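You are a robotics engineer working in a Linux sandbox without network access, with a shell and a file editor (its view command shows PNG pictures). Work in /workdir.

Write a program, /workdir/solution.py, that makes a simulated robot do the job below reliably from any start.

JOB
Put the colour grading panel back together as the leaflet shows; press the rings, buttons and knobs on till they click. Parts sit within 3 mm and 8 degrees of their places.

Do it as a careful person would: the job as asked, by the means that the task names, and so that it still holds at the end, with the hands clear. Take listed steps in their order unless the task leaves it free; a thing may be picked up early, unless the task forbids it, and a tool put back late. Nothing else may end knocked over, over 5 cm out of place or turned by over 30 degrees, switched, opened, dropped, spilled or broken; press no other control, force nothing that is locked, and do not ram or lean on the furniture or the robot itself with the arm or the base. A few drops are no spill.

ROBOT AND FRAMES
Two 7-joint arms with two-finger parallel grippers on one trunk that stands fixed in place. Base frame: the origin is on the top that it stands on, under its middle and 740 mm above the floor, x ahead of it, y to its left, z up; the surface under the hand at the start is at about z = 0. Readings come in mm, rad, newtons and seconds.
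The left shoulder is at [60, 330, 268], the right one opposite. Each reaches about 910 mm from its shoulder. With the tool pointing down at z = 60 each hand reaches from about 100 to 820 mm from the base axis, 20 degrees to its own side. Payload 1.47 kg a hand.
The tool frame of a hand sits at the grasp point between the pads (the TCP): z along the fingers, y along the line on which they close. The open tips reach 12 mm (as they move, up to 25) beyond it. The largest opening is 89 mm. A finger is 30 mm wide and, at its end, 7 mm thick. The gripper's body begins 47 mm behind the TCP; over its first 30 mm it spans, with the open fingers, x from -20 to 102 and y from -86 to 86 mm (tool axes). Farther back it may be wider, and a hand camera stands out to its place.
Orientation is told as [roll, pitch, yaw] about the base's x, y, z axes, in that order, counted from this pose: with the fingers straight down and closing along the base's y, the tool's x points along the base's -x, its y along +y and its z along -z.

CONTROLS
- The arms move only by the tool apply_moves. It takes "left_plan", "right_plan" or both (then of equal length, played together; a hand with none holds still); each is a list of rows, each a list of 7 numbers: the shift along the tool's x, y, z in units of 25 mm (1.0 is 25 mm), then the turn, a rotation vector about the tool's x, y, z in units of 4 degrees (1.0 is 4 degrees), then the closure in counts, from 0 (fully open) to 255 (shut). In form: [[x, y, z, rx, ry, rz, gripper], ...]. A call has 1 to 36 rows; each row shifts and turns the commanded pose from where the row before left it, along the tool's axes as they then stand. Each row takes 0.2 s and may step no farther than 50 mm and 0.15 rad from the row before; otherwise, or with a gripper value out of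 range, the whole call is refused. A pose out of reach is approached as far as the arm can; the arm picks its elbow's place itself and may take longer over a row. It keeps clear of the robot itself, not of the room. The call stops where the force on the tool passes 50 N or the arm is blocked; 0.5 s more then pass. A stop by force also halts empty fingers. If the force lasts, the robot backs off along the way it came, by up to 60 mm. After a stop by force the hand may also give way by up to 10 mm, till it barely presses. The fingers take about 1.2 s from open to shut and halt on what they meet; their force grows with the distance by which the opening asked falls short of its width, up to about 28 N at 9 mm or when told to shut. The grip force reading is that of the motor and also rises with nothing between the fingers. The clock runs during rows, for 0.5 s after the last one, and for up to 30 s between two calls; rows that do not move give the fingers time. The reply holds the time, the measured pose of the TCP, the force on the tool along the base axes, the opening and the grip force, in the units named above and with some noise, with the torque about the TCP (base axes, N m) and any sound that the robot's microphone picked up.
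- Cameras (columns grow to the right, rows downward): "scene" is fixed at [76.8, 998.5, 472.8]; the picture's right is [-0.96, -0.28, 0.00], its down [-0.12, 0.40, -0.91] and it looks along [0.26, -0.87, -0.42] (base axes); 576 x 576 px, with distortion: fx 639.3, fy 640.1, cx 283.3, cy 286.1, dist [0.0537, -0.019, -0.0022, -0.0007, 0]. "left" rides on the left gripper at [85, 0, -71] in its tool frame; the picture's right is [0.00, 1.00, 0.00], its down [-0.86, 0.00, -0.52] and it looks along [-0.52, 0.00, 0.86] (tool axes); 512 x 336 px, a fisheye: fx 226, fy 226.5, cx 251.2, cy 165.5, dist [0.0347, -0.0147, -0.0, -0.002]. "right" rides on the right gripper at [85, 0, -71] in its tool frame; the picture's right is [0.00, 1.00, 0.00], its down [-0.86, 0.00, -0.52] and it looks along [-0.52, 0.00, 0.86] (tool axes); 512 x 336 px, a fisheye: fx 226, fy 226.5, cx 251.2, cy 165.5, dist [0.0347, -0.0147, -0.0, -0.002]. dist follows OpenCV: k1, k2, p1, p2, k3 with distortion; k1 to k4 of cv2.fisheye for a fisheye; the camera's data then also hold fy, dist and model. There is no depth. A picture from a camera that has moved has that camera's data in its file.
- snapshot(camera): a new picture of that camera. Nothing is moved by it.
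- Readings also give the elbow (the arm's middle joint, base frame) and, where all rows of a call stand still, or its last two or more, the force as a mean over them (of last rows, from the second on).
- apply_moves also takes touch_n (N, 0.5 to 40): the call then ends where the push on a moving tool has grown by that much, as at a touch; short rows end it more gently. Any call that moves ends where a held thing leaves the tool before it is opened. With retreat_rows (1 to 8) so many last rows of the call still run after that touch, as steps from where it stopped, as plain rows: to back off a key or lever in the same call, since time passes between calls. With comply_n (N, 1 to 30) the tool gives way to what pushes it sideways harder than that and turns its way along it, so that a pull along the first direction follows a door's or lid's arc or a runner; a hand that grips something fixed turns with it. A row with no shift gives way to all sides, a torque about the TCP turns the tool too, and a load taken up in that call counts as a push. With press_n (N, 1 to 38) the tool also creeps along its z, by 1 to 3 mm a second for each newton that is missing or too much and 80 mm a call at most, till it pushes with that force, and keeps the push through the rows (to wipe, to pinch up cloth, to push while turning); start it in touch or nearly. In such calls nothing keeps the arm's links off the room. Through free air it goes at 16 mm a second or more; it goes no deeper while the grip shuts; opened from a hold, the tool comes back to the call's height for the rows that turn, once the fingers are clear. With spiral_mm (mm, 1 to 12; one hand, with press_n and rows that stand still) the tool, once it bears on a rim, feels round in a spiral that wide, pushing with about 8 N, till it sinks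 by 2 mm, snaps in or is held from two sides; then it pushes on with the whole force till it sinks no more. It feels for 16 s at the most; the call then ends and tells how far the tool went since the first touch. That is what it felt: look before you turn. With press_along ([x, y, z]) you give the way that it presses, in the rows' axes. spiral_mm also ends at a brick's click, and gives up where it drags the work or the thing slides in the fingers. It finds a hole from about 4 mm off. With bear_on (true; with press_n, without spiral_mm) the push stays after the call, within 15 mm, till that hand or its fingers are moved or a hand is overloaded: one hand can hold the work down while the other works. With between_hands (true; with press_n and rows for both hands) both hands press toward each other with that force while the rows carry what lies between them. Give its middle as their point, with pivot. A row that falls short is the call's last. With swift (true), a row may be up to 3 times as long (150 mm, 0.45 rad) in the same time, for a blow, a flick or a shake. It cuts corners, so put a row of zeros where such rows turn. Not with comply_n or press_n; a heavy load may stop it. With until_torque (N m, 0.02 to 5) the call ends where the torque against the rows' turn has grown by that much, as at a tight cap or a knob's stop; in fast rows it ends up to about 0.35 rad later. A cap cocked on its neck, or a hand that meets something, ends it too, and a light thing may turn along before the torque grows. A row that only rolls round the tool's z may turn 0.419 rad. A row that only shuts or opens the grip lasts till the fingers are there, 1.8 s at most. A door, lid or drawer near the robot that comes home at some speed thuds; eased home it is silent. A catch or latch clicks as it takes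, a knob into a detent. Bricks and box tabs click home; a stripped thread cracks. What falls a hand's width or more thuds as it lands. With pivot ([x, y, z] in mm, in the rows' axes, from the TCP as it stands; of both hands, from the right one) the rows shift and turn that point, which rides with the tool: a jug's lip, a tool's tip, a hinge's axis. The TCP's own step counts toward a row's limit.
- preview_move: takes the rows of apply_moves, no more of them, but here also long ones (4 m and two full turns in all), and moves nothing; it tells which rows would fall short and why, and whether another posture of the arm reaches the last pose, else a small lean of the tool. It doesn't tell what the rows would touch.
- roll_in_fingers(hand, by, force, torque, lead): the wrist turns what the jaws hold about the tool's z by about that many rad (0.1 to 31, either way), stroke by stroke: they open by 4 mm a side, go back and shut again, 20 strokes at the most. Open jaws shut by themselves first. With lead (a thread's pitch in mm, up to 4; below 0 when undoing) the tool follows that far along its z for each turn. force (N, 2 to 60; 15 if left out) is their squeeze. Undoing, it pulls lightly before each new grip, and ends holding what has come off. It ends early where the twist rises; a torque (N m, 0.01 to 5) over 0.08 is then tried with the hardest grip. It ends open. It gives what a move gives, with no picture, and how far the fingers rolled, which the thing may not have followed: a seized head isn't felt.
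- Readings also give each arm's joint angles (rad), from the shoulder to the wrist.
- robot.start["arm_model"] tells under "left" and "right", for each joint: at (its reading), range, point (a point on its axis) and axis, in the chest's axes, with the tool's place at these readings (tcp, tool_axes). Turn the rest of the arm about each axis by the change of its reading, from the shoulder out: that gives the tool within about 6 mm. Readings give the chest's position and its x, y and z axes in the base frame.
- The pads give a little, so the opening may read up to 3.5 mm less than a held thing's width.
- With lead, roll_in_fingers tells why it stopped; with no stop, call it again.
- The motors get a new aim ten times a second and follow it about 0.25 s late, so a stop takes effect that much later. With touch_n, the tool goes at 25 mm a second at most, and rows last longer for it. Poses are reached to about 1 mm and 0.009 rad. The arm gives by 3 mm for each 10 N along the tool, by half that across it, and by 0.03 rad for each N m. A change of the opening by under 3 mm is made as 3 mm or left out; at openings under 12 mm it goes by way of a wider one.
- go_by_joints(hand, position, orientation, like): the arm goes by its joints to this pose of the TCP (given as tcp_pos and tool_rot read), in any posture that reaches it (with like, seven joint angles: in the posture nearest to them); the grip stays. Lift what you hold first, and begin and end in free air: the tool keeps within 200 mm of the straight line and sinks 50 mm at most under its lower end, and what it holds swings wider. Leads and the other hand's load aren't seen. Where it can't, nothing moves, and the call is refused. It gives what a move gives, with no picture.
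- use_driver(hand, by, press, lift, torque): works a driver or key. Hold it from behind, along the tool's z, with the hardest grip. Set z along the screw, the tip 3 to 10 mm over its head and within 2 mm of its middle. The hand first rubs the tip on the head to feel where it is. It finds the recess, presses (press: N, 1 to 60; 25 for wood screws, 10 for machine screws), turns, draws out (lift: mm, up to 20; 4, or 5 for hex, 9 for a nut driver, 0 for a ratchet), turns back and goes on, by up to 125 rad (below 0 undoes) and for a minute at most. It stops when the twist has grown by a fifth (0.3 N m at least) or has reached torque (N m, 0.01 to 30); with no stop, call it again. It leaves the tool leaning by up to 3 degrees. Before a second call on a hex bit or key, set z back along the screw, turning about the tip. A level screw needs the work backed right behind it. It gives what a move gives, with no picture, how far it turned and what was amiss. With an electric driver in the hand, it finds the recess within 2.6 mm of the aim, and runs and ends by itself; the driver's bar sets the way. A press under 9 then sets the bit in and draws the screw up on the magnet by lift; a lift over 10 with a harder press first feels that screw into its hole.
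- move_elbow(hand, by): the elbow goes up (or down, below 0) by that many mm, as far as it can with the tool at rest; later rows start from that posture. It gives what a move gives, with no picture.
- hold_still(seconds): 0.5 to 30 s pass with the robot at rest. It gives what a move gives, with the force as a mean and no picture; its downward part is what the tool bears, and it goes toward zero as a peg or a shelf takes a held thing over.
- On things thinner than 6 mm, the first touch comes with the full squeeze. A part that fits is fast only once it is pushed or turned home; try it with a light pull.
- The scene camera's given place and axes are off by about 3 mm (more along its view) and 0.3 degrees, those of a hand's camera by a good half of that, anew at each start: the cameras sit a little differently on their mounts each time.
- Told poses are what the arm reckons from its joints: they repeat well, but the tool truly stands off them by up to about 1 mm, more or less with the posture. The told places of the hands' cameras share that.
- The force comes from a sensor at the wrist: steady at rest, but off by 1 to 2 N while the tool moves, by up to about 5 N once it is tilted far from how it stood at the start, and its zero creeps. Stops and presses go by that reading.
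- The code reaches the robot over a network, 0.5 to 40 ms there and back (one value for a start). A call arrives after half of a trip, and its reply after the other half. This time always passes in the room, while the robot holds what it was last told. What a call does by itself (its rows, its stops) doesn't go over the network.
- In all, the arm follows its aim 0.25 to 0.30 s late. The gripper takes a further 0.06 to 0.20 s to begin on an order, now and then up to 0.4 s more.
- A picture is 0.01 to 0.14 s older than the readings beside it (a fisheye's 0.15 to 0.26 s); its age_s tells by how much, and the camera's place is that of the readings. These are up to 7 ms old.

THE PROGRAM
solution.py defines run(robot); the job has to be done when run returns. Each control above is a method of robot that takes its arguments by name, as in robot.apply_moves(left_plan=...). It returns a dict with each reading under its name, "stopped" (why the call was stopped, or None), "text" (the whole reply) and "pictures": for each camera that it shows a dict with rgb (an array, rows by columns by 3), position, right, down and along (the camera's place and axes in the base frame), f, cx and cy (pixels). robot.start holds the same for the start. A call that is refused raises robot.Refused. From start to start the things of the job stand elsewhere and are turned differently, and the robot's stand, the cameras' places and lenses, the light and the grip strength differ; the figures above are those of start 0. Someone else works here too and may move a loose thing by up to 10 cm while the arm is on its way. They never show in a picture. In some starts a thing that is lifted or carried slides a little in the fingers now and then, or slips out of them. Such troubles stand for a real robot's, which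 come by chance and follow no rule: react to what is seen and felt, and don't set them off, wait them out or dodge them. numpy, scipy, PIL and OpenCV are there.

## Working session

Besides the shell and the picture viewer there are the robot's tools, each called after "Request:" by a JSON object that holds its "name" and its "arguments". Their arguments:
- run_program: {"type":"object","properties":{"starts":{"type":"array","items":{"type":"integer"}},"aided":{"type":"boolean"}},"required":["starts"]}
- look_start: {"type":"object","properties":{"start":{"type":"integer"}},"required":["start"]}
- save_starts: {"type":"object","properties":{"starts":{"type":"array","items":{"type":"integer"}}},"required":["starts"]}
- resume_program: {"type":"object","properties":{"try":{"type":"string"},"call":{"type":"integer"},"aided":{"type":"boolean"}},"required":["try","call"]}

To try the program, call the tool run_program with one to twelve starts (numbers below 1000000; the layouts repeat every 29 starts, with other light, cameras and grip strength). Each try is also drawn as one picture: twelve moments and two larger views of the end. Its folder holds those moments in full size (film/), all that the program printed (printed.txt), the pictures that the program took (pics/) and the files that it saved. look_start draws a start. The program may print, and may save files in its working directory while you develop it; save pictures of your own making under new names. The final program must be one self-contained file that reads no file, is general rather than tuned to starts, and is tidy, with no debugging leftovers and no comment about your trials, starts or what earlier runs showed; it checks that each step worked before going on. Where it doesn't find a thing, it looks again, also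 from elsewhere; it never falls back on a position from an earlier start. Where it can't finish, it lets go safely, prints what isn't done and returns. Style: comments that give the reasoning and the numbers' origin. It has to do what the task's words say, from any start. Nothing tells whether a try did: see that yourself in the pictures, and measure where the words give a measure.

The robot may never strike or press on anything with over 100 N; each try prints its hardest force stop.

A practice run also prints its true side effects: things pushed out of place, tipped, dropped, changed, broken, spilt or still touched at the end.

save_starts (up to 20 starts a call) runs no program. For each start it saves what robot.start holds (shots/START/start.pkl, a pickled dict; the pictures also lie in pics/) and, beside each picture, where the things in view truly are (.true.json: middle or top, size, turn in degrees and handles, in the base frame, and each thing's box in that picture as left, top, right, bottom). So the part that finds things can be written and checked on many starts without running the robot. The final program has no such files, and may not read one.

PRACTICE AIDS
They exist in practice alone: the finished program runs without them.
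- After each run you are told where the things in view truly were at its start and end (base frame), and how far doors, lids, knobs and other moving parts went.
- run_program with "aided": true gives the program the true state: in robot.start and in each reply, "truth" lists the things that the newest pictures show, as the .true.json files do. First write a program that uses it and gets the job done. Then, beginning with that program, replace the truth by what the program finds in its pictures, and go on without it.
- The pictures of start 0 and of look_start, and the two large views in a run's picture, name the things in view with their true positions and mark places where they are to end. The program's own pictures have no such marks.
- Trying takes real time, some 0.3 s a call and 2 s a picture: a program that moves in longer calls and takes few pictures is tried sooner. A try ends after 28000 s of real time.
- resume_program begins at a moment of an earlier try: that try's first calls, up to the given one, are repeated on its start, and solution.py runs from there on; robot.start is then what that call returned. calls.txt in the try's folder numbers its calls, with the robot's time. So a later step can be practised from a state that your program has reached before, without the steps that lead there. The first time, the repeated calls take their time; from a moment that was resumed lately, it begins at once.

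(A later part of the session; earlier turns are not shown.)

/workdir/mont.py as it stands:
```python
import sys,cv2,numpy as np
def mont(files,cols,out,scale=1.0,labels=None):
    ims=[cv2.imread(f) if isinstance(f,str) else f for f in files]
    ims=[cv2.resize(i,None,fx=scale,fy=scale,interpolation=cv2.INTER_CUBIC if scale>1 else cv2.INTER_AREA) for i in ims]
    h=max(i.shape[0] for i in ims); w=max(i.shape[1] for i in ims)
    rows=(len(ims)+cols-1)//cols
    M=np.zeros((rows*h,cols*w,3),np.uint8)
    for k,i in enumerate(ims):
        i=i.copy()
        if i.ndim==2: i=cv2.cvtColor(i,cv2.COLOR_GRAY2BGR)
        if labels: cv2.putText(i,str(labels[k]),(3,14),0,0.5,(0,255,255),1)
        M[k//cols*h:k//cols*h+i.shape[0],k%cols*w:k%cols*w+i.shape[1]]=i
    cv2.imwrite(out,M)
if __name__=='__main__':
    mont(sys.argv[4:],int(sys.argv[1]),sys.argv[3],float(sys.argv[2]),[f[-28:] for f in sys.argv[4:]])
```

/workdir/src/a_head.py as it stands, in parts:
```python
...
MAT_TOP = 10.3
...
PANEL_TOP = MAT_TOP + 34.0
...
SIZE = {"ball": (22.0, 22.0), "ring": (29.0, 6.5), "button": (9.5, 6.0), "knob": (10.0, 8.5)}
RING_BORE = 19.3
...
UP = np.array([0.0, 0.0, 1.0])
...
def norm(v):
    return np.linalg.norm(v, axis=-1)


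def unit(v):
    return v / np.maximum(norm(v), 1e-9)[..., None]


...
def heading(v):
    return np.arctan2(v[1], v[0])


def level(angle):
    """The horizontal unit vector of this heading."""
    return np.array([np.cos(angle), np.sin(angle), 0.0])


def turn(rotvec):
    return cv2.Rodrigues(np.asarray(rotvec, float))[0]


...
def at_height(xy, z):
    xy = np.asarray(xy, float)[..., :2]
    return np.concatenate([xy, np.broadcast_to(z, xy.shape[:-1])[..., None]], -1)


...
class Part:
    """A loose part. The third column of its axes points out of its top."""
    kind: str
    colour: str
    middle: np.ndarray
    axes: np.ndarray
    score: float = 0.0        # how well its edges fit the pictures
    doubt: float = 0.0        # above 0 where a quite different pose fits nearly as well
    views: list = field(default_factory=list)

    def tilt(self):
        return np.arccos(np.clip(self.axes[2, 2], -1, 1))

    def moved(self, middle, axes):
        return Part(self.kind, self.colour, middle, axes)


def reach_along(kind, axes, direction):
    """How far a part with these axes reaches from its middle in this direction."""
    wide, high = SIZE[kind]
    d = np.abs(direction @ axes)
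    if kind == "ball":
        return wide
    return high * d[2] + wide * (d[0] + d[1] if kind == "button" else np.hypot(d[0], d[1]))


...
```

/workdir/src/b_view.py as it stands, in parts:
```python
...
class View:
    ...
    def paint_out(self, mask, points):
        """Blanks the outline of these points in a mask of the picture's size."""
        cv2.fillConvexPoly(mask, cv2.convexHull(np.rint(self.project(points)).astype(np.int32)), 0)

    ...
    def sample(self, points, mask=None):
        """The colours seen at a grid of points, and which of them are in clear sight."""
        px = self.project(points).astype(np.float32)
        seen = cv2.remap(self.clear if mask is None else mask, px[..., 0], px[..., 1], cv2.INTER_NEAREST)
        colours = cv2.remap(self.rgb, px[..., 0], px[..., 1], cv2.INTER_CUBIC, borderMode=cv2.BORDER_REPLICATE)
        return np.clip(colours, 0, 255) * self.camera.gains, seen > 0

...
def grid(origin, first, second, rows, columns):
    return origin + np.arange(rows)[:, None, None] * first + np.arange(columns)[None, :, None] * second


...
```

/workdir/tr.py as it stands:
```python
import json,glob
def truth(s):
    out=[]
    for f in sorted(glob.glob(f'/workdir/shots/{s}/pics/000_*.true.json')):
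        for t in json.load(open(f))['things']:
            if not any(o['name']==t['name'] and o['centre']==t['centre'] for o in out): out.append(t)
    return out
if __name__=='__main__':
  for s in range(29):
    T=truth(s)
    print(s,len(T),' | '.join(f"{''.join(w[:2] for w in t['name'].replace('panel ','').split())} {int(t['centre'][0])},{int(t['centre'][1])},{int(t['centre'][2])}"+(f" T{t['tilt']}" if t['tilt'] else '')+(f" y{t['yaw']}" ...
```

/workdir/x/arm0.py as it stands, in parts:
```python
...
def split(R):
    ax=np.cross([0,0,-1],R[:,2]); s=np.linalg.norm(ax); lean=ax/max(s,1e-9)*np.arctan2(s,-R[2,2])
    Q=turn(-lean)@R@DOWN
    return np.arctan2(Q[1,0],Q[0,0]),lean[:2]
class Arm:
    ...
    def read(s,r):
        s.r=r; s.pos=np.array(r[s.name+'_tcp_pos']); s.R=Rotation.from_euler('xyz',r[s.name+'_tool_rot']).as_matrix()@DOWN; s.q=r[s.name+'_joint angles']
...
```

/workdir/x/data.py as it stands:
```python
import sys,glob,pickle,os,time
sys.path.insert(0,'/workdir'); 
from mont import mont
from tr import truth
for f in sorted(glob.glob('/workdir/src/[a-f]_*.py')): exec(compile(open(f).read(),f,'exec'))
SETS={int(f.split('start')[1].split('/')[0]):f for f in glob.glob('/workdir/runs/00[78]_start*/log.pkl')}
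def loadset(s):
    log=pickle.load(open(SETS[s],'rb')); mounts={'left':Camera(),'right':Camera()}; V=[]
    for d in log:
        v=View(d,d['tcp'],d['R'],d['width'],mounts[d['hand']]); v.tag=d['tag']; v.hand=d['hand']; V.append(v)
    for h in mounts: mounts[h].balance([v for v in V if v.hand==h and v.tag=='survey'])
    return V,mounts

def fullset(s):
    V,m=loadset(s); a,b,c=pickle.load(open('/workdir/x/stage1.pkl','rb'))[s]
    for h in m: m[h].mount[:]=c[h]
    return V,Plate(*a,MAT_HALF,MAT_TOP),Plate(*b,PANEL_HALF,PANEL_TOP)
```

View /workdir/v/a.png

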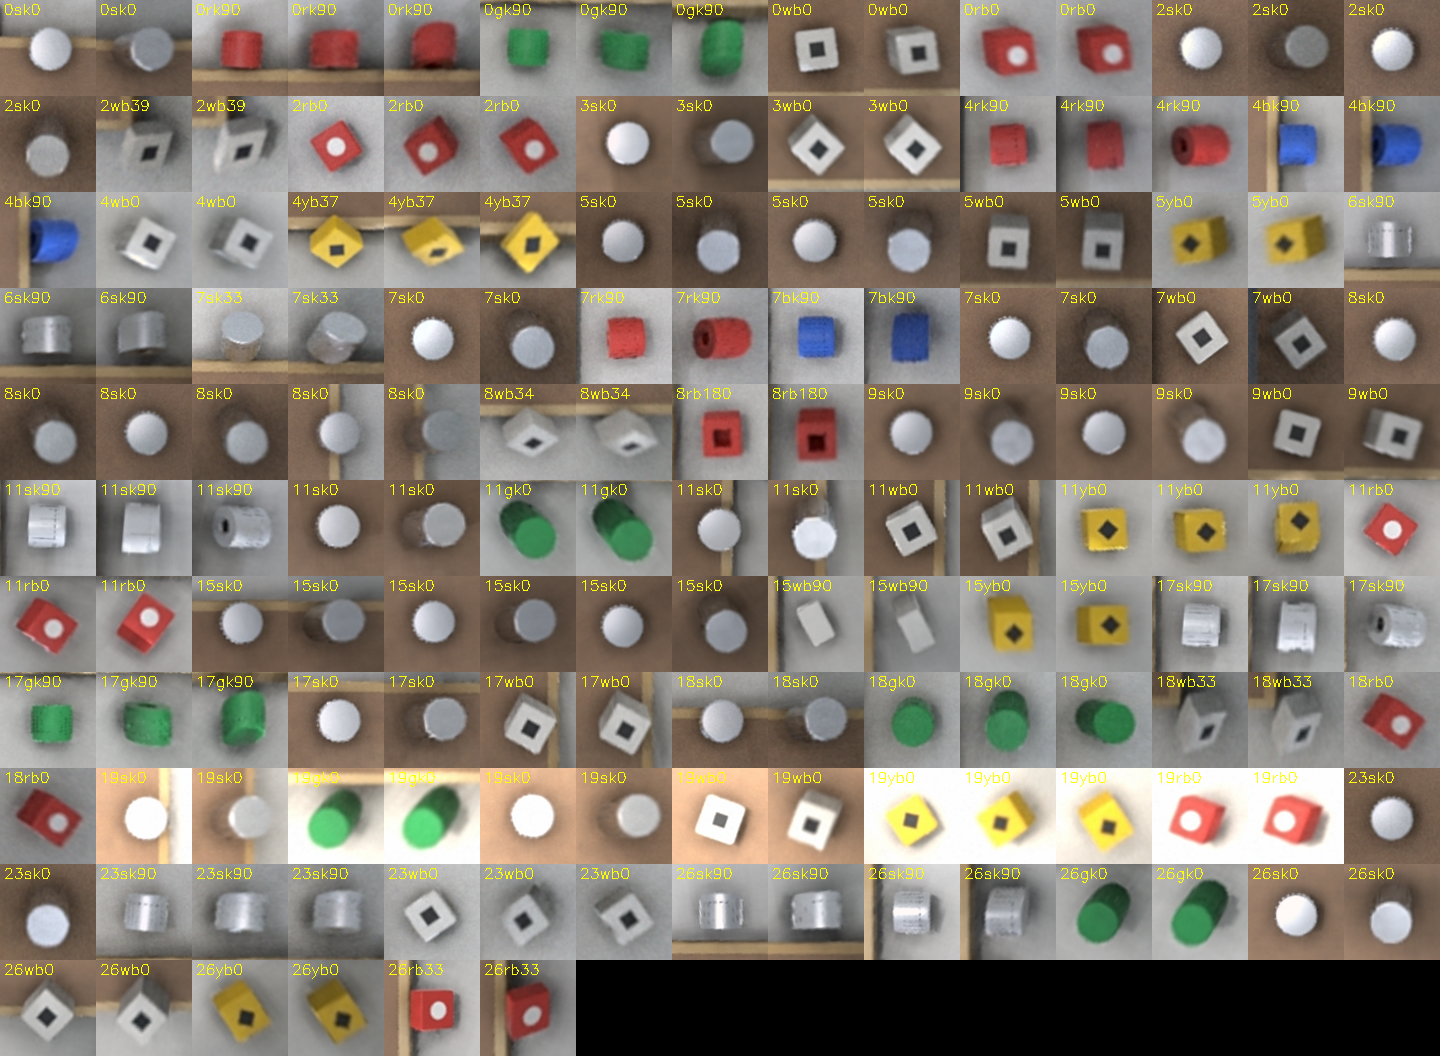

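```bash
cd /workdir && cat > x/t3.py <<'E'
exec(open('/workdir/x/data.py').read())
ims=[];lab=[]
for s in sorted(SETS):
    V,mat,pan=fullset(s)
    for v in V:
        if isinstance(v.tag,dict) and ('track' in v.tag['name']):
            t=v.tag; c=np.array(t['centre'],float)
            P=grid(c+[45,45,0],-level(0)*0.75,-level(np.pi/2)*0.75,120,120)
            col,seen=v.sample(P); ims.append(np.clip(col[...,::-1]*(0.6+0.4*seen[...,None]),0,255).astype(np.uint8)); lab.append(f"{s}{t['name'][0]}{t['name'].split()[-1][0]}{t['tilt']}")
print(len(ims))
mont(ims[:108],12,'v/a.png',1,lab[:108])
print(truth(0))
E
python3 x/t3.py
```

```text
88
[{'name': 'grading panel', 'centre': [340.0, 200.0, 33.0], 'size': [350.0, 200.0, 45.0], 'yaw': -90.0, 'tilt': 0, 'foot_top_z': [10.0, 55.0], 'box': [89, 14, 331, 138]}, {'name': 'teal trackball', 'centre': [190.0, 347.0, 32.0], 'size': [44.0, 44.0, 44.0], 'yaw': -168.0, 'tilt': 0, 'foot_top_z': [10.0, 54.0], 'box': [286, -32, 319, -2]}, {'name': 'white trackball', 'centre': [445.0, 445.0, 33.0], 'size': [44.0, 44.0, 44.0], 'yaw': -90.0, 'tilt': 0, 'foot_top_z': [11.0, 55.0], 'box': [334, 123, 358, 148]}, {'name': 'orange trackball', 'centre': [196.0, 252.0, 32.0], 'size': [44.0, 44.0, 44.0], 'yaw': 94.0, 'tilt': 0, 'foot_top_z': [10.0, 54.0], 'box': [223, -30, 254, -2]}, {'name': 'trackball ring', 'centre': [285.0, 518.0, 17.0], 'size': [58.0, 58.0, 13.0], 'yaw': 96.0, 'tilt': 0, 'foot_top_z': [10.0, 23.0], 'box': [370, 32, 408, 72]}, {'name': 'trackball ring', 'centre': [360.0, 445.0, 17.0], 'size': [58.0, 58.0, 13.0], 'yaw': -90.0, 'tilt': 0, 'foot_top_z': [10.0, 23.0], 'box': [332, 69, 367, 106]}, {'name': 'trackball ring', 'centre': [450.0, 535.0, 17.0], 'size': [58.0, 58.0, 13.0], 'yaw': -90.0, 'tilt': 0, 'foot_top_z': [10.0, 23.0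], 'box': [367, 120, 396, 150]}, {'name': 'silver panel knob', 'centre': [387.0, -156.0, 19.0], 'size': [20.0, 20.0, 17.0], 'yaw': -28.0, 'tilt': 0, 'foot_top_z': [10.0, 27.0], 'box': [54, 108, 66, 121]}, {'name': 'silver panel knob', 'centre': [523.0, -129.0, 19.0], 'size': [20.0, 20.0, 17.0], 'yaw': -106.0, 'tilt': 0, 'foot_top_z': [10.0, 27.0], 'box': [80, 161, 90, 172]}, {'name': 'red panel knob', 'centre': [540.0, -91.0, 10.0], 'size': [20.0, 20.0, 17.0], 'yaw': 87.0, 'tilt': 90, 'foot_top_z': [-4.0, 24.0], 'box': [96, 167, 105, 177]}, {'name': 'green panel knob', 'centre': [167.0, -15.0, 10.0], 'size': [20.0, 20.0, 17.0], 'yaw': 87.0, 'tilt': 90, 'foot_top_z': [-2.0, 21.0], 'box': [86, -11, 105, 7]}, {'name': 'blue panel knob', 'centre': [378.0, -99.0, 19.0], 'size': [20.0, 20.0, 17.0], 'yaw': 26.0, 'tilt': 0, 'foot_top_z': [10.0, 27.0], 'box': [70, 101, 82, 114]}, {'name': 'silver panel knob', 'centre': [394.0, -202.0, 19.0], 'size': [20.0, 20.0, 17.0], 'yaw': -29.0, 'tilt': 0, 'foot_top_z': [10.0, 27.0], 'box': [44, 114, 55, 125]}, {'name': 'white panel button', 'centre': [219.0, -53.0, 16.0], 'size': [19.0, 19.0, 12.0], 'yaw': 98.0, 'tilt': 0, 'foot_top_z': [10.0, 22.0], 'box': [71, 19, 89, 37]}, {'name': 'yellow panel button', 'centre': [274.0, -32.0, 16.0], 'size': [19.0, 19.0, 12.0], 'yaw': 8.0, 'tilt': 0, 'foot_top_z': [10.0, 22.0], 'box': [83, 45, 99, 60]}, {'name': 'red panel button', 'centre': [138.0, -194.0, 6.0], 'size': [19.0, 19.0, 12.0], 'yaw': -82.0, 'tilt': 0, 'foot_top_z': [0.0, 12.0], 'box': [30, 2, 48, 23]}]
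```

View /workdir/v/a.png

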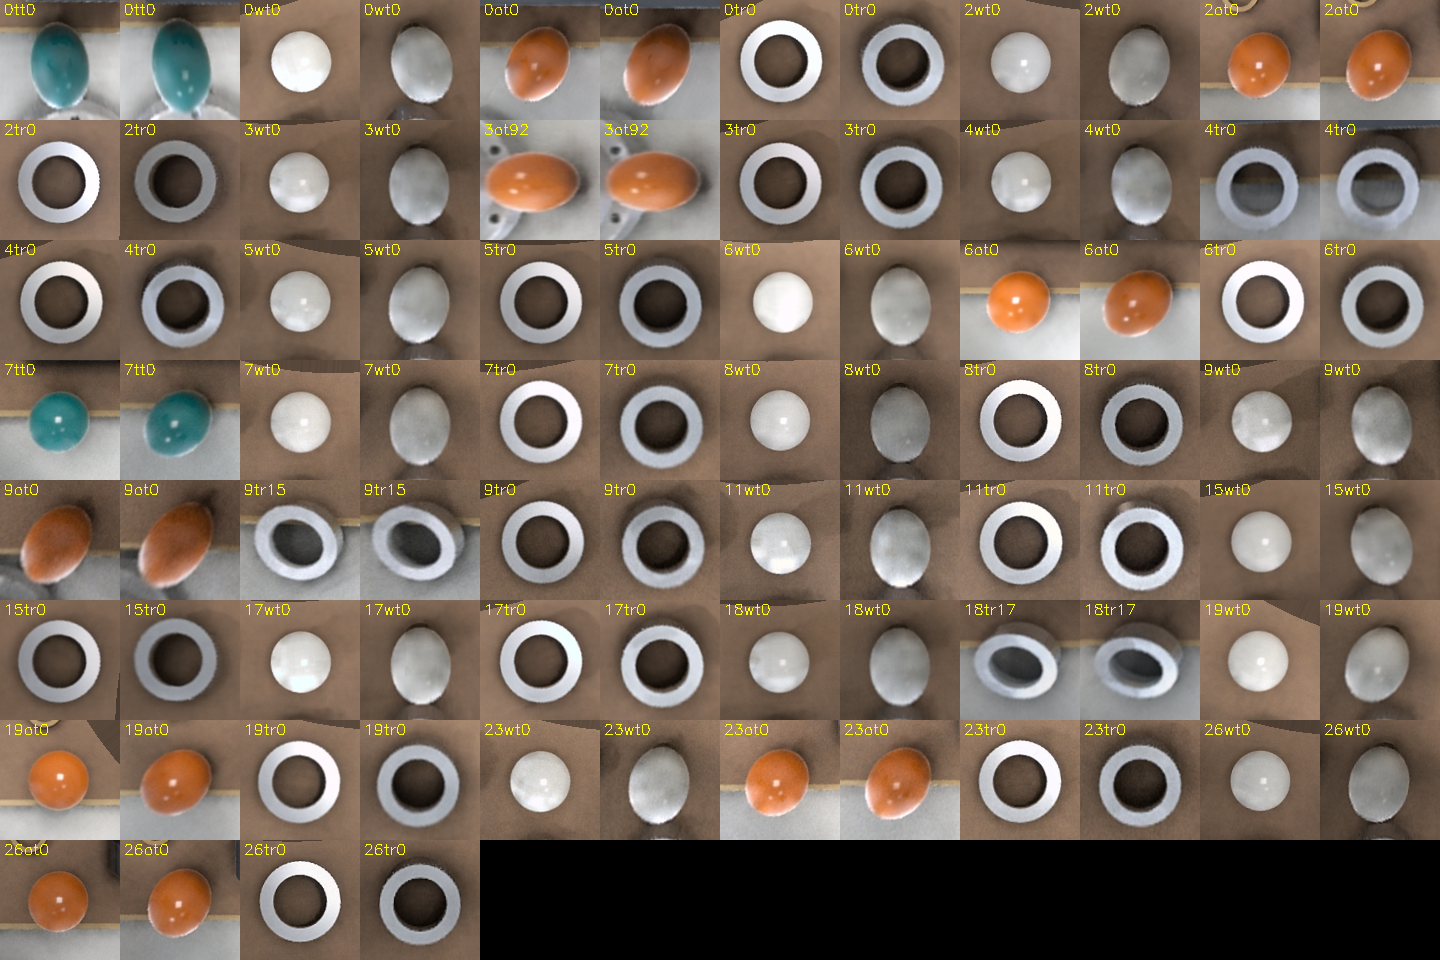

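```bash
cd /workdir && cat > src/c_fit.py <<'E'
# ---------------------------------------------------------------- fitting a part to pictures
# A white button on the grey table differs from it by its edges alone, so all parts are found by
# laying their edges over the pictures, in every pose in which they can rest.
BINS = 12       # directions of an edge, 15 degrees each
NEUTRAL = 0.3   # an edge weaker than this counts against a pose


def polygon_edges(points, face, pieces, printed):
    """Rows of (point, tangent, the normals of the two faces that meet there, length) round a
    level outline that runs anticlockwise."""
    rows = []
    for a, b in zip(points, np.roll(points, -1, 0)):
        wall = face if printed else unit(np.cross(b - a, UP))
        for t in (np.arange(pieces) + 0.5) / pieces:
            rows.append(np.r_[a + (b - a) * t, unit(b - a), face, wall, norm(b - a) / pieces])
    return rows


def regular(sides, half_width, z, phase=0.0):
    """The corners of a regular polygon whose sides lie half_width from its middle."""
    angles = phase + (2 * np.arange(sides) + 1) * np.pi / sides
    return np.array([level(a) * half_width / np.cos(np.pi / sides) + UP * z for a in angles])


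def model_edges(kind, colour):
    wide, high = SIZE[kind]
    sides, pieces = {"button": (4, 5), "knob": (20, 1), "ring": (32, 1)}[kind]
    rows = [row for s in (1, -1) for row in polygon_edges(regular(sides, wide, s * high), s * UP, pieces, False)]
    if kind == "ring":
        rows += polygon_edges(regular(24, RING_BORE, high), UP, 1, True)
    elif kind == "knob":
        rows += polygon_edges(regular(8, 3.2, -high), -UP, 1, True)
    else:
        for a in np.arange(4) * np.pi / 2:
            rows += [np.r_[(level(a) + level(a + np.pi / 2)) * wide + UP * z, UP, level(a), level(a + np.pi / 2), 4]
                     for z in (-4, 0, 4)]
        rows += polygon_edges(regular(4, 4.3, -high), -UP, 2, True)
        # The printed signs: a square, a diamond, a dot, and a cross that a small square stands for.
        sides, half, phase = {"white": (4, 3.6, 0), "yellow": (4, 3.3, np.pi / 4),
                              "red": (8, 4.2, 0), "green": (4, 1.4, 0)}[colour]
        rows += polygon_edges(regular(sides, half, high, phase), UP, 8 // sides, True)
    return np.array(rows)


def visible_edges(kind, edges, middles, axes, eye):
    """For many poses at once: points on the part's edges, their tangents and their weights
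    (the length that each stands for, 0 where it is hidden)."""
    wide, high = SIZE[kind]
    sight = unit(eye - middles)
    if kind == "ball":
        across = unit(np.cross(sight, [1.0, 0, 0]))[:, None]
        other = np.cross(sight[:, None], across)
        angles = (np.arange(32) * np.pi / 16)[:, None]
        # The outline of a near ball is a smaller circle, in front of its middle.
        near = (wide / norm(eye - middles))[:, None, None]
        spokes = np.cos(angles) * across + np.sin(angles) * other
        points = middles[:, None] + wide * (np.sqrt(1 - near ** 2) * spokes + near * sight[:, None])
        return points, np.cross(sight[:, None], spokes), np.full(points.shape[:2], wide * np.pi / 16)
    points, tangents, first, second = (edges[:, i:i + 3] @ axes.transpose(0, 2, 1) for i in (0, 3, 6, 9))
    points = points + middles[:, None]
    rays = unit(eye - points)
    facing = np.maximum((first * rays).sum(-1), (second * rays).sum(-1))
    weights = edges[:, 12] * np.clip(facing / 0.25, 0, 1)
    if kind != "button":
        axis = axes[:, None, :, 2]
        side = unit(np.cross(axis, sight[:, None])) * wide
        line = middles[:, None] + axis * np.linspace(-0.8, 0.8, 5)[:, None] * high
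        points = np.concatenate([points, line + side, line - side], 1)
        tangents = np.concatenate([tangents, np.repeat(axis, 10, 1)], 1)
        weights = np.concatenate([weights, np.full((len(axes), 10), 0.4 * high)], 1)
    return points, tangents, weights


def edge_strengths(colours, seen, step, pixel):
    """How clearly an edge of each direction shows (0 to 1) in a patch with this many mm to a
    cell, taken from a picture with about this many mm to a pixel."""
    logs = cv2.GaussianBlur(np.log(colours + 25), (0, 0), max(0.55 * pixel / step, 0.5))
    down, right = (cv2.Sobel(logs, cv2.CV_32F, dx, 1 - dx) * np.float32(pixel / step / 8) for dx in (0, 1))
    dd, rr, dr = (down * down).sum(-1), (right * right).sum(-1), (down * right).sum(-1)
    # Three times the grain counts as half an edge.
    half = max(3 * np.sqrt(np.median((dd + rr)[seen]) / 2), 0.012) if seen.any() else 1.0
    angles = np.arange(BINS, dtype=np.float32)[:, None, None] * np.pi / BINS
    c, s = np.cos(angles), np.sin(angles)
    slopes = np.sqrt(np.maximum(dd * c * c + rr * s * s + 2 * dr * c * s, 0))
    slopes = np.maximum(slopes - 1.2 * np.roll(slopes, BINS // 2, 0), 0)
    # Shadows fall off slowly and edges quickly: what is left above the local mean is edge.
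    broad = np.array([cv2.GaussianBlur(layer, (0, 0), 2.5 * pixel / step) for layer in slopes])
    slopes = np.maximum(slopes - broad, 0)
    return slopes / (slopes + half + broad)


class Patch:
    """The edges that one view shows on a plane through a part. frame holds the plane's axes."""
    STEP = 0.5

    def __init__(self, view, origin, frame, radius, cover=()):
        self.origin, self.frame, self.eye = origin, frame, view.eye
        self.half = int(radius / self.STEP)
        points = grid(origin - (frame[:, 0] + frame[:, 1]) * self.half * self.STEP,
                      frame[:, 0] * self.STEP, frame[:, 1] * self.STEP, *[2 * self.half + 1] * 2)
        mask = view.clear.copy()
        for outline in cover:
            view.paint_out(mask, outline)
        colours, seen = view.sample(points, mask)
        distance = norm(self.eye - origin)
        slant = abs(unit(self.eye - origin) @ frame[:, 2])
        pixel = distance / view.focal[0] / np.sqrt(slant)
        strengths = edge_strengths(colours, seen, self.STEP, pixel)
        # The mat's rim runs straight through the whole patch; an edge along it tells nothing.
        lines = np.maximum(np.median(strengths, 1, keepdims=True), np.median(strengths, 2, keepdims=True))
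        trust = cv2.erode(seen.astype(np.uint8), np.ones((5, 5), np.uint8)) * np.clip(1.3 - 3 * lines, 0, 1)
        self.trust = (trust * slant / max(pixel, 0.7)).astype(np.float32)
        self.gain = (strengths - NEUTRAL) * self.trust

    def cells(self, kind, edges, middles, axes):
        """Where the edges of these poses fall: direction bin, row, column, and their weights."""
        points, tangents, weights = visible_edges(kind, edges, middles, axes, self.eye)
        eye = (self.eye - self.origin) @ self.frame
        rays, tangents = (points - self.eye) @ self.frame, tangents @ self.frame
        spots = (eye[:2] - rays[..., :2] * (eye[2] / rays[..., 2:])) / self.STEP + self.half
        flat = tangents[..., :2] - rays[..., :2] * (tangents[..., 2:] / rays[..., 2:])
        bins = np.rint(np.arctan2(-flat[..., 0], flat[..., 1]) * BINS / np.pi).astype(int) % BINS
        return bins, spots[..., 0], spots[..., 1], weights * np.minimum(norm(flat), 1)

    def read(self, layers, bins, rows, columns, weights):
        size = 2 * self.half + 1
        rows = np.clip(rows, 0, size - 1) + bins * size
        values = cv2.remap(layers.reshape(-1, size), columns.astype(np.float32), rows.astype(np.float32),
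                           cv2.INTER_LINEAR)
        return (values * weights).sum(1)

    def soften(self, mm):
        """The gains, spread so that an edge this far off still scores."""
        reach = np.ones((2 * int(mm / self.STEP) + 1,) * 2, np.uint8)
        return np.array([cv2.GaussianBlur(cv2.dilate(layer, reach), (0, 0), mm / self.STEP) for layer in self.gain])


def attitudes(kind, leaning):
    """The ways a part may stand, about 15 degrees apart: on its faces, and if leaning, all others."""
    if kind == "ball":
        return np.eye(3)[None]
    tilts = np.arange(0, 181, 15) if leaning else np.array([0, 90, 180])
    found = []
    for tilt in np.radians(tilts[tilts <= 30] if kind == "ring" else tilts):
        count = max(1, round(24 * np.sin(tilt)))
        square = kind == "button" and (leaning or count == 1)
        for toward, spin in itertools.product(np.arange(count) * 2 * np.pi / count, range(6 if square else 1)):
            found.append(turn(UP * toward) @ turn([0, tilt, 0]) @ turn(UP * spin * np.pi / 12))
    return np.array(found)


def depth_below(kind, axes):
    """How far parts with these axes reach down from their middles."""
    return reach_along(kind, axes, UP)


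def unsteadiness(kind, axes):
    """The angle by which these poses are off resting on a face (or on a knob's side)."""
    up = np.abs(axes[:, 2, :])
    if kind == "ball":
        return np.zeros(len(axes))
    nearest = up.max(1) if kind == "button" else np.maximum(up[:, 2], norm(up[:, :2]))
    return np.arccos(np.minimum(nearest, 1))


def climb(judge, middles, axes, spreads, rng):
    """Improves each pose by rounds of small random changes; spreads holds (mm, rad) per round."""
    count, tries = len(middles), 60
    for mm, rad in spreads:
        steps = rng.normal(size=(count, tries, 6)) * np.repeat([mm, rad], 3)
        steps[:, 0] = 0
        turns = Rotation.from_rotvec(steps[..., 3:].reshape(-1, 3)).as_matrix().reshape(count, tries, 3, 3)
        scores = judge((middles[:, None] + steps[..., :3]).reshape(-1, 3),
                       (turns @ axes[:, None]).reshape(-1, 3, 3)).reshape(count, tries)
        best = np.take_along_axis(steps, np.argsort(-scores)[:, :6, None], 1).mean(1)
        middles, axes = middles + best[:, :3], Rotation.from_rotvec(best[:, 3:]).as_matrix() @ axes
    return middles, axes


def refine(kind, edges, patches, middles, axes, prior):
    """Climbs from rough poses to the best near each. Returns middles, axes, scores, and the
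    share of the greatest possible score that each reaches."""
    rng = np.random.default_rng(0)

    def scores(layers, m, a):
        return sum(p.read(layer, *p.cells(kind, edges, m, a)) for p, layer in zip(patches, layers))

    sharp = [p.gain for p in patches]
    for layers, spreads in (([p.soften(0.6) for p in patches], [(1.0, 0.09)] * 3 + [(0.6, 0.06)] * 2),
                            (sharp, [(0.45, 0.045)] * 3 + [(0.25, 0.025)] * 3 + [(0.12, 0.012)] * 2)):
        middles, axes = climb(lambda m, a: scores(layers, m, a) + prior(m, a), middles, axes, spreads, rng)
    total = scores(sharp, middles, axes) + prior(middles, axes)
    return middles, axes, total, total / (scores([p.trust for p in patches], middles, axes) + 20)


def differ(kind, first, second):
    """Whether two poses are quite different ones, as far as a grip is concerned."""
    if norm(first[0] - second[0]) > 4:
        return True
    if kind == "ball":
        return False
    cosines = first[1].T @ second[1]
    return cosines[2, 2] < np.cos(0.3) or (kind == "button" and np.abs(cosines[0, :2]).max() < np.cos(0.25))


def fit_part(kind, colour, guess, slack, views, ground, cover=()):
    """The pose in which a part within slack of guess fits the views best.
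    ground is the Ground that it rests on."""
    wide, high = SIZE[kind]
    edges = None if kind == "ball" else model_edges(kind, colour)
    frame = ground.mat.axes()
    floors = ground.levels_near(guess, slack + wide + 3)
    origin = at_height(guess, np.mean(floors) + high)
    patches = [Patch(view, origin, frame, slack + 1.6 * wide + 14, cover) for view in views]
    may_lean = len(floors) > 1 or floors[0] == PANEL_TOP

    # All attitudes at all places on a 1.5 mm grid. A shift of the part shifts its outline alike.
    all_axes = attitudes(kind, may_lean)
    cells = int(slack / 1.5)
    shifts = (np.moveaxis(np.indices((2 * cells + 1,) * 2), 0, -1) - cells) * 1.5 @ frame[:, :2].T
    windows = [sliding_window_view(np.pad(p.soften(0.8), ((0, 0), (3 * cells,) * 2, (3 * cells,) * 2)),
                                   (6 * cells + 1,) * 2, (1, 2))[..., ::3, ::3] for p in patches]
    rough = []
    for floor in floors:
        axes = all_axes if floor == floors[0] else all_axes[unsteadiness(kind, all_axes) < 0.01]
        middles = at_height(np.tile(guess[:2], (len(axes), 1)), floor + depth_below(kind, axes))
        score = np.zeros((len(axes), *shifts.shape[:2]), np.float32)
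        for patch, window in zip(patches, windows):
            bins, rows, columns, weights = patch.cells(kind, edges, middles, axes)
            rows, columns = (np.clip(np.rint(i).astype(int), 0, 2 * patch.half) for i in (rows, columns))
            for k in range(bins.shape[1]):
                score += window[bins[:, k], rows[:, k], columns[:, k]] * weights[:, k, None, None].astype(np.float32)
        score = score.reshape(len(axes), -1)
        middles = middles + shifts.reshape(-1, 3)[score.argmax(1)]
        rough += zip(score.max(1) + 0.3 * ground.likelihood(kind, middles, axes, len(views)), middles, axes)

    starts = []
    for _, *pose in sorted(rough, key=lambda r: -r[0])[:150]:
        if len(starts) < (1 if kind == "ball" else 8) and all(differ(kind, pose, other) for other in starts):
            starts.append(pose)
    middles, axes, totals, shares = refine(kind, edges, patches, *map(np.array, zip(*starts)),
                                           lambda m, a: ground.likelihood(kind, m, a, len(views)))
    best = totals.argmax()
    rivals = [totals[i] for i in range(len(totals)) if differ(kind, (middles[best], axes[best]), (middles[i], axes[i]))]
    return Part(kind, colour, middles[best], np.eye(3) if kind == "ball" else axes[best], totals[best], shares[best],
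                totals[best] - max(rivals, default=0.0), list(views))


class Ground:
    """What parts rest on: table, mat and panel."""

    def __init__(self, mat, panel):
        self.mat, self.panel = mat, panel

    def height(self, points):
        return np.where(self.panel.outside(points) < 0, PANEL_TOP, np.where(self.mat.outside(points) < 0, MAT_TOP, 0.0))

    def levels_near(self, point, radius):
        """The heights, rising, of the surfaces on which something within radius may rest."""
        if self.panel.outside(point) < 0:
            return [PANEL_TOP]
        outside = self.mat.outside(point)
        return [0.0] * bool(outside > -radius) + [MAT_TOP] * bool(outside < radius)

    def likelihood(self, kind, middles, axes, weight):
        """0 for poses that rest naturally, below 0 for those that hover, sink in or lean on nothing."""
        wide = SIZE[kind][0]
        low = middles[:, 2] - depth_below(kind, axes)
        rim = self.mat.outside(middles)
        gap = np.abs(low - self.height(middles))
        gap = np.where(np.abs(rim) < 3, np.minimum(gap, np.abs(low - MAT_TOP)), gap)
        tilt = unsteadiness(kind, axes)
        # Leaning on the mat's rim, a part has its foot on the table and its top turned outward.
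        on_panel = self.panel.outside(middles) < 0
        leaning = ((rim > -3) & (rim < wide + 3)) | on_panel
        flat = np.minimum(gap / 1.2, 4) ** 2 + np.minimum(tilt / 0.04, 4) ** 2
        propped = np.where(on_panel, 3, 1.5 + np.minimum(np.abs(low) / 1.2, 4) ** 2)
        if kind == "ball":
            flat = np.minimum(np.maximum(gap - 1, 0) / 1.2, 4) ** 2
        return -0.6 * weight * np.where(leaning, np.minimum(flat, propped), flat)


E
python3 - <<'E'
p='/workdir/src/a_head.py'; s=open(p).read()
s=s.replace('''    score: float = 0.0        # how well its edges fit the pictures
    doubt: float = 0.0        # above 0 where a quite different pose fits nearly as well
''','''    score: float = 0.0        # how well its edges fit the pictures
    share: float = 0.0        # the same, as a share of what perfect edges would give
    lead: float = 0.0         # by how much it beats the best of the quite different poses
''')
s=s.replace('''    d = np.abs(direction @ axes)
    if kind == "ball":
        return wide
    return high * d[2] + wide * (d[0] + d[1] if kind == "button" else np.hypot(d[0], d[1]))''','''    x, y, z = np.moveaxis(np.abs(direction @ axes), -1, 0)
    if kind == "ball":
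        return wide + 0 * z
    return high * z + wide * (x + y if kind == "button" else np.hypot(x, y))''')
open(p,'w').write(s)
E
cat > x/t4.py <<'E'
exec(open('/workdir/x/data.py').read())
def kc(t):
    w=t['name'].split()
    if w[-1]=='ring': return 'ring','silver'
    return ('ball' if w[-1]=='trackball' else w[-1]),w[0]
def draw(part,v,half=24,step=0.5):
    c=part.middle; n=int(2*half/step)
    P=grid(c+[half,half,0],-level(0)*step,-level(np.pi/2)*step,n,n)
    col,seen=v.sample(P); im=np.ascontiguousarray(np.clip(col[...,::-1]*(0.6+0.4*seen[...,None]),0,255).astype(np.uint8))
    pts,tg,w=visible_edges(part.kind,None if part.kind=='ball' else model_edges(part.kind,part.colour),part.middle[None],part.axes[None],v.eye)
    q=pts[0][w[0]>0.3]; q=v.eye+(q-v.eye)*((c[2]-v.eye[2])/(q[:,2]-v.eye[2]))[:,None]
    for a in q:
        r,cc=np.rint((c[:2]+half-a[:2])/step).astype(int)
        if 0<=r<n and 0<=cc<n: im[r,cc]=(255,0,255)
    return im
if __name__=='__main__':
  ims=[];lab=[]; rng=np.random.default_rng(1); tt=0
  for s in sorted(SETS):
    V,mat,pan=fullset(s); G=Ground(mat,pan); groups={}
    for v in V:
        if isinstance(v.tag,dict): groups.setdefault(str(v.tag['centre']),[]).append(v)
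    for vs in groups.values():
        t=vs[0].tag; kind,colour=kc(t); c=np.array(t['centre'],float); g=c+rng.normal(size=3)*2; t0=time.time()
        p=fit_part(kind,colour,g,7,vs,G); dt=time.time()-t0; tt+=dt; o=''
        if kind in('knob','button') and colour not in ('blue','yellow'):
            k2='knob' if kind=='button' else 'button'; q=fit_part(k2,{'white':'silver','silver':'white'}.get(colour,colour),g,7,vs,G); o=f'other {q.score:.0f}'+(' WRONGKIND' if q.score>p.score else '')
        e=p.middle-c; dtl=np.degrees(p.tilt())-t['tilt'] if kind!='ball' else 0
        yw=(np.degrees(heading(p.axes[:,0]))-t['yaw']+45)%90-45 if kind=='button' and t['tilt']==0 else 0
        bad=norm(e)>2.2 or abs(dtl)>5 or abs(yw)>3
        if bad or 'WRONG' in o or p.share<0.12 or p.lead<2 or len(sys.argv)>1: print(s,kind,colour,t['tilt'],len(vs),e.round(1),'dtilt %.0f yaw %.1f score %.0f share %.2f lead %.1f'%(dtl,yw,p.score,p.share,p.lead),o,'%.1fs'%dt,'BAD'*int(bad))
        if kind in('knob','button'):
            for v in vs: ims.append(draw(p,v)); lab.append(f"{s}{colour[0]}{kind[0]}{t['tilt']}"+'!'*int(bad))
  print(tt); mont(ims[:165],15,'v/a.png',1,lab[:165])
E
python3 x/t4.py all
```

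```text
0 ball teal 0 2 [-2.   0.4 -0.5] dtilt 0 yaw 0.0 score -5 share -0.03 lead -5.3  0.1s 
0 ball white 0 2 [-0.  -0.3  0.6] dtilt 0 yaw 0.0 score 80 share 0.23 lead 79.8  0.1s 
0 ball orange 0 2 [ 0.7 -0.4  0.3] dtilt 0 yaw 0.0 score -8 share -0.03 lead -8.3  0.1s 
0 ring silver 0 2 [ 0.4 -0.  -0.2] dtilt 1 yaw 0.0 score 157 share 0.19 lead 156.6  0.1s 
0 knob silver 0 2 [-0.7  0.2 -2.3] dtilt 1 yaw 0.0 score 11 share 0.05 lead 13.1 other -21 0.2s BAD
0 knob red 90 3 [-0.4 -0.4 -1. ] dtilt 1 yaw 0.0 score -7 share -0.02 lead 0.1 other -37 0.3s 
0 knob green 90 3 [-0.2 -0.2 -0.8] dtilt -1 yaw 0.0 score -11 share -0.03 lead 1.3 other -47 0.2s 
0 button white 0 2 [-0.4  0.4 -0.3] dtilt 1 yaw -1.3 score 62 share 0.18 lead 22.3 other -0 0.2s 
0 button red 0 2 [-0.9 -0.3 -0.7] dtilt 0 yaw -0.4 score 9 share 0.03 lead 11.5 other 3 0.2s 
2 ball white 0 2 [-0.6 -0.4  1.4] dtilt 0 yaw 0.0 score 76 share 0.22 lead 76.2  0.1s 
2 ball orange 0 2 [-2.9  0.2 -0.6] dtilt 0 yaw 0.0 score -10 share -0.03 lead -9.9  0.1s BAD
2 ring silver 0 2 [-1.4  0.  -0.6] dtilt 1 yaw 0.0 score 148 share 0.18 lead 147.8  0.1s 
2 knob silver 0 2 [-0.   0.7 -0.1] dtilt 1 yaw 0.0 score 27 share 0.12 lead 13.0 other -20 0.2s 
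2 knob silver 0 2 [ 0.3 -0.1 -0.5] dtilt 1 yaw 0.0 score 20 share 0.08 lead 13.2 other -21 0.2s 
2 button white 39 2 [ 0.7 -1.9  2.8] dtilt 20 yaw 0.0 score -8 share -0.06 lead 0.1 other -13 0.3s BAD
2 button red 0 3 [-0.3  0.1 -0.5] dtilt 0 yaw 0.8 score 38 share 0.08 lead 22.6 other -8 0.3s 
3 ball white 0 2 [-0.7  0.9  0.9] dtilt 0 yaw 0.0 score 78 share 0.22 lead 77.8  0.1s 
3 ball orange 92 2 [-2.2  3.9 -2.4] dtilt 0 yaw 0.0 score -1 share -0.01 lead -1.0  0.1s BAD
3 ring silver 0 2 [-1.1  0.3 -0.5] dtilt 1 yaw 0.0 score 101 share 0.12 lead 100.6  0.1s 
3 knob silver 0 2 [ 0.7 -0.6 -0.7] dtilt 1 yaw 0.0 score 37 share 0.16 lead 15.5 other -21 0.2s 
3 button white 0 2 [ 0.4  0.5 -0.2] dtilt 1 yaw -0.8 score 77 share 0.22 lead 17.9 other 26 0.2s 
4 ball white 0 2 [-0.4 -0.5  0.9] dtilt 0 yaw 0.0 score 77 share 0.22 lead 76.8  0.1s 
4 ring silver 0 2 [-0.6  0.4 -0.1] dtilt 1 yaw 0.0 score 48 share 0.08 lead 53.3  0.3s 
4 ring silver 0 2 [-0.2 -0.4  0.1] dtilt 1 yaw 0.0 score 141 share 0.17 lead 141.1  0.1s 
4 knob red 90 3 [-0.1 -0.1 -1. ] dtilt -0 yaw 0.0 score 29 share 0.09 lead 1.1 other -29 0.2s 
4 knob blue 90 3 [-0.2  0.5 -1.2] dtilt -2 yaw 0.0 score 25 share 0.08 lead 6.1  0.2s 
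4 button white 0 2 [-0.9  0.1 -0.6] dtilt 1 yaw 0.0 score 37 share 0.12 lead 11.1 other -0 0.2s 
4 button yellow 37 3 [-0.9 -0.  -0.8] dtilt -1 yaw 0.0 score 35 share 0.07 lead 52.1  0.4s 
5 ball white 0 2 [0.1 0.1 0.8] dtilt 0 yaw 0.0 score 79 share 0.22 lead 78.9  0.1s 
5 ring silver 0 2 [-0.6 -0.3 -0.5] dtilt 1 yaw 0.0 score 118 share 0.14 lead 118.1  0.1s 
5 knob silver 0 2 [ 0.7  0.5 -0.7] dtilt 1 yaw 0.0 score 29 share 0.12 lead 14.7 other -21 0.2s 
5 knob silver 0 2 [ 1.   0.8 -0.5] dtilt 1 yaw 0.0 score 27 share 0.11 lead 14.9 other -19 0.2s 
5 button white 0 2 [ 0.2  0.4 -0.2] dtilt 1 yaw 1.3 score 36 share 0.13 lead 13.9 other 8 0.2s 
5 button yellow 0 2 [ 0.7  0.4 -0.6] dtilt 1 yaw 0.6 score 17 share 0.07 lead 24.2  0.2s 
6 ball white 0 2 [-0.6 -1.6  0.4] dtilt 0 yaw 0.0 score 25 share 0.07 lead 24.8  0.1s 
6 ball orange 0 2 [-0.3  0.4 -2.6] dtilt 0 yaw 0.0 score -22 share -0.06 lead -22.2  0.1s BAD
6 ring silver 0 2 [ 0.1 -1.3  0.2] dtilt 1 yaw 0.0 score 84 share 0.10 lead 83.6  0.1s 
6 knob silver 90 3 [ 0.2  2.  -0.3] dtilt 0 yaw 0.0 score 13 share 0.05 lead 3.4 other -20 0.3s 
7 ball teal 0 2 [-2.3  2.3 -7.2] dtilt 0 yaw 0.0 score -24 share -0.07 lead -24.0  0.1s BAD
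7 ball white 0 2 [-0.4 -0.1  1.1] dtilt 0 yaw 0.0 score 55 share 0.15 lead 55.2  0.1s 
7 ring silver 0 2 [-0.1 -0.1  0.5] dtilt 1 yaw 0.0 score 87 share 0.10 lead 86.8  0.1s 
7 knob silver 33 2 [-0.4 -0.5 -1.5] dtilt 1 yaw 0.0 score 12 share 0.04 lead 13.2 other -28 0.2s 
7 knob silver 0 2 [-0.4  0.2 -0.5] dtilt 1 yaw 0.0 score 27 share 0.12 lead 15.2 other -18 0.2s 
7 knob red 90 2 [-0.8 -0.2 -0.7] dtilt -0 yaw 0.0 score 34 share 0.14 lead 0.8 other -4 0.2s 
7 knob blue 90 2 [-0.2  0.3 -0.2] dtilt -2 yaw 0.0 score 26 share 0.13 lead 1.4  0.1s 
7 knob silver 0 2 [-0.2  0.1 -0.8] dtilt 0 yaw 0.0 score 28 share 0.12 lead 18.8 other -25 0.1s 
7 button white 0 2 [-0.  -0.1 -0.1] dtilt 1 yaw -1.2 score 59 share 0.19 lead 22.2 other 4 0.2s 
8 ball white 0 2 [0.8 0.2 1.1] dtilt 0 yaw 0.0 score 83 share 0.23 lead 83.0  0.1s 
8 ring silver 0 2 [ 0.9 -0.   0.2] dtilt 1 yaw 0.0 score 181 share 0.22 lead 180.7  0.1s 
8 knob silver 0 2 [-0.4 -0.7 -1.3] dtilt 1 yaw 0.0 score 22 share 0.09 lead 13.4 other -27 0.2s 
8 knob silver 0 2 [ 0.3 -0.3 -0.5] dtilt 1 yaw 0.0 score 21 share 0.09 lead 12.9 other -23 0.2s 
8 knob silver 0 2 [ 0.8 -3.5 -7.6] dtilt 17 yaw 0.0 score -4 share -0.02 lead 3.6 other -22 0.2s BAD
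8 button white 34 2 [-0.5 -0.7 -0.5] dtilt -1 yaw 0.0 score -6 share -0.02 lead 6.4 other -15 0.3s 
8 button red 180 2 [-0.9 -0.8 -0.8] dtilt -1 yaw 0.0 score 15 share 0.05 lead 5.8 other 19 WRONGKIND 0.2s 
9 ball white 0 2 [ 0.2 -0.8  1.1] dtilt 0 yaw 0.0 score 51 share 0.15 lead 51.5  0.1s 
9 ball orange 0 2 [-1.8  2.1 -0.8] dtilt 0 yaw 0.0 score -2 share -0.01 lead -2.1  0.1s BAD
9 ring silver 15 2 [ 0.2 -1.5  1.9] dtilt 0 yaw 0.0 score 79 share 0.11 lead 81.0  0.3s BAD
9 ring silver 0 2 [-0.3 -1.1  0.3] dtilt 1 yaw 0.0 score 67 share 0.08 lead 67.0  0.1s 
9 knob silver 0 2 [0.6 1.3 0.2] dtilt 1 yaw 0.0 score 30 share 0.13 lead 13.6 other -20 0.2s 
9 knob silver 0 2 [ 0.4  1.1 -0.3] dtilt 2 yaw 0.0 score 27 share 0.12 lead 13.4 other -21 0.2s 
9 button white 0 2 [-0.3  0.5  0.1] dtilt 0 yaw 0.6 score 58 share 0.18 lead 19.9 other 7 0.2s 
11 ball white 0 2 [-1.2 -0.   1.7] dtilt 0 yaw 0.0 score 69 share 0.19 lead 69.4  0.1s 
11 ring silver 0 2 [-0.6 -0.1  1.8] dtilt 0 yaw 0.0 score 140 share 0.17 lead 139.6  0.1s 
11 knob silver 90 3 [1.  0.8 0.7] dtilt -0 yaw 0.0 score 39 share 0.13 lead 4.4 other -20 0.3s 
11 knob silver 0 2 [ 1.1  0.2 -0.1] dtilt 1 yaw 0.0 score 39 share 0.17 lead 13.0 other -14 0.2s 
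11 knob green 0 2 [-0.5  0.8 -0.8] dtilt 1 yaw 0.0 score 37 share 0.19 lead 8.6 other -7 0.2s 
11 knob silver 0 2 [ 0.4  0.6 -0.9] dtilt 1 yaw 0.0 score 33 share 0.14 lead 17.2 other -20 0.2s 
11 button white 0 2 [ 0.5  0.7 -0.2] dtilt 0 yaw 0.9 score 74 share 0.21 lead 18.8 other 14 0.2s 
11 button yellow 0 3 [-0.3  0.6 -0. ] dtilt 1 yaw -1.3 score 41 share 0.08 lead 61.8  0.3s 
11 button red 0 3 [-0.   0.9 -0. ] dtilt 1 yaw -0.1 score 30 share 0.07 lead 27.9 other -9 0.2s 
15 ball white 0 2 [-0.1 -0.2  1.3] dtilt 0 yaw 0.0 score 65 share 0.18 lead 65.4  0.1s 
15 ring silver 0 2 [-0.6 -0.3  0.1] dtilt 1 yaw 0.0 score 82 share 0.10 lead 82.3  0.1s 
15 knob silver 0 2 [ 1.   0.9 -1.8] dtilt 1 yaw 0.0 score 20 share 0.09 lead 15.8 other -25 0.2s BAD
15 knob silver 0 2 [ 0.9  0.6 -2.4] dtilt 1 yaw 0.0 score 32 share 0.14 lead 12.9 other -24 0.2s BAD
15 knob silver 0 2 [ 0.6  0.7 -1. ] dtilt 1 yaw 0.0 score 5 share 0.02 lead 16.0 other -24 0.2s 
15 button white 90 2 [ 1.7  0.4 -1.1] dtilt 1 yaw 0.0 score 23 share 0.11 lead 0.1 other -8 0.2s 
15 button yellow 0 2 [-0.  -0.5 -1.6] dtilt 2 yaw 1.2 score 16 share 0.06 lead 24.3  0.2s 
17 ball white 0 2 [-0.2 -0.2  1. ] dtilt 0 yaw 0.0 score 82 share 0.23 lead 82.1  0.1s 
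17 ring silver 0 2 [ 0.4 -0.2  0.7] dtilt 1 yaw 0.0 score 145 share 0.17 lead 145.0  0.1s 
17 knob silver 90 3 [-0.2 -0.4  1.1] dtilt -1 yaw 0.0 score 34 share 0.11 lead 2.0 other -15 0.2s 
17 knob green 90 3 [-0.6 -1.3  0.2] dtilt -1 yaw 0.0 score 21 share 0.06 lead 4.6 other -46 0.3s 
17 knob silver 0 2 [-0.4 -0.2 -0. ] dtilt 1 yaw 0.0 score 32 share 0.14 lead 14.2 other -21 0.2s 
17 button white 0 2 [-1.  -0.3 -0.6] dtilt 0 yaw -0.5 score 70 share 0.20 lead 15.7 other -0 0.3s 
18 ball white 0 2 [-0.5  0.8  1.2] dtilt 0 yaw 0.0 score 65 share 0.18 lead 65.5  0.1s 
18 ring silver 17 2 [-0.7  0.5 -0.7] dtilt -1 yaw 0.0 score 78 share 0.12 lead 57.4  0.3s 
18 knob silver 0 2 [-0.4  0.6 -0.9] dtilt 1 yaw 0.0 score 25 share 0.11 lead 13.6 other -21 0.2s 
18 knob green 0 3 [-0.2 -0.2 -1.1] dtilt 1 yaw 0.0 score 37 share 0.10 lead 19.4 other -40 0.2s 
18 button white 33 2 [ 1.1 -0.6  0.5] dtilt 1 yaw 0.0 score -2 share -0.01 lead 1.5 other -8 0.3s 
18 button red 0 2 [-0.5 -0.3 -0.6] dtilt 1 yaw 0.5 score 32 share 0.13 lead 14.9 other 29 0.2s 
19 ball white 0 2 [0.1 1.1 0.8] dtilt 0 yaw 0.0 score 62 share 0.17 lead 61.6  0.1s 
19 ball orange 0 2 [-0.6  1.  -1.9] dtilt 0 yaw 0.0 score -24 share -0.07 lead -24.3  0.1s BAD
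19 ring silver 0 2 [-0.   0.8 -0.2] dtilt 1 yaw 0.0 score 97 share 0.11 lead 96.8  0.1s 
19 knob silver 0 2 [-1.1  0.3 -0.6] dtilt 1 yaw 0.0 score 27 share 0.12 lead 11.4 other -21 0.2s 
19 knob green 0 2 [-1.   0.3 -1.1] dtilt 0 yaw 0.0 score 32 share 0.16 lead 8.8 other -6 0.2s 
19 knob silver 0 2 [-0.1 -0.9  0.1] dtilt 1 yaw 0.0 score 34 share 0.14 lead 13.7 other -22 0.2s 
19 button white 0 2 [-0.7 -0.2  0.8] dtilt 1 yaw -0.7 score 52 share 0.16 lead 26.9 other 14 0.2s 
19 button yellow 0 3 [-1.2  0.2  0.5] dtilt 0 yaw -1.7 score 35 share 0.08 lead 59.5  0.3s 
19 button red 0 2 [-1.3  1.6 -1.2] dtilt 3 yaw 1.6 score 11 share 0.03 lead 6.0 other 11 WRONGKIND 0.2s BAD
23 ball white 0 2 [0.1 0.1 0.9] dtilt 0 yaw 0.0 score 75 share 0.21 lead 75.1  0.1s 
23 ball orange 0 2 [-1.6  2.  -1.9] dtilt 0 yaw 0.0 score -12 share -0.04 lead -11.8  0.1s BAD
23 ring silver 0 2 [0.5 0.4 0.1] dtilt 1 yaw 0.0 score 124 share 0.15 lead 124.0  0.1s 
23 knob silver 0 2 [ 0.1 -0.1  0.4] dtilt 0 yaw 0.0 score 33 share 0.14 lead 12.6 other -17 0.2s 
23 knob silver 90 3 [-0.1 -0.4 -1. ] dtilt 0 yaw 0.0 score 13 share 0.04 lead 1.3 other -39 0.2s 
23 button white 0 3 [-1.1  0.8 -0.8] dtilt 0 yaw 0.1 score 64 share 0.13 lead 24.9 other -23 0.3s 
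26 ball white 0 2 [0.4 0.1 0.4] dtilt 0 yaw 0.0 score 85 share 0.24 lead 84.8  0.1s 
26 ball orange 0 2 [-0.6  0.8 -3.3] dtilt 0 yaw 0.0 score -12 share -0.03 lead -12.1  0.1s BAD
26 ring silver 0 2 [ 0.1  0.3 -1.6] dtilt 1 yaw 0.0 score 184 share 0.22 lead 184.4  0.1s 
26 knob silver 90 2 [ 0.5  0.6 -0.2] dtilt -0 yaw 0.0 score 22 share 0.11 lead 1.6 other -6 0.2s 
26 knob silver 90 2 [ 0.6  0.3 -0. ] dtilt 1 yaw 0.0 score 16 share 0.08 lead 2.7 other -21 0.2s 
26 knob green 0 2 [-0.3  0.1 -1. ] dtilt 0 yaw 0.0 score 45 share 0.22 lead 8.3 other -1 0.2s 
26 knob silver 0 2 [-0.2  0.1 -1.5] dtilt 0 yaw 0.0 score 37 share 0.16 lead 14.4 other -16 0.2s 
26 button white 0 2 [-0.2  0.1 -0.5] dtilt 0 yaw 0.3 score 27 share 0.09 lead 9.8 other -5 0.3s 
26 button yellow 0 2 [-1.  -0.  -0.4] dtilt 1 yaw -2.0 score 12 share 0.05 lead 26.6  0.2s 
26 button red 33 2 [-0.4  0.7  0.3] dtilt 8 yaw 0.0 score 24 share 0.07 lead 11.2 other -2 0.3s BAD
19.179606199264526
```

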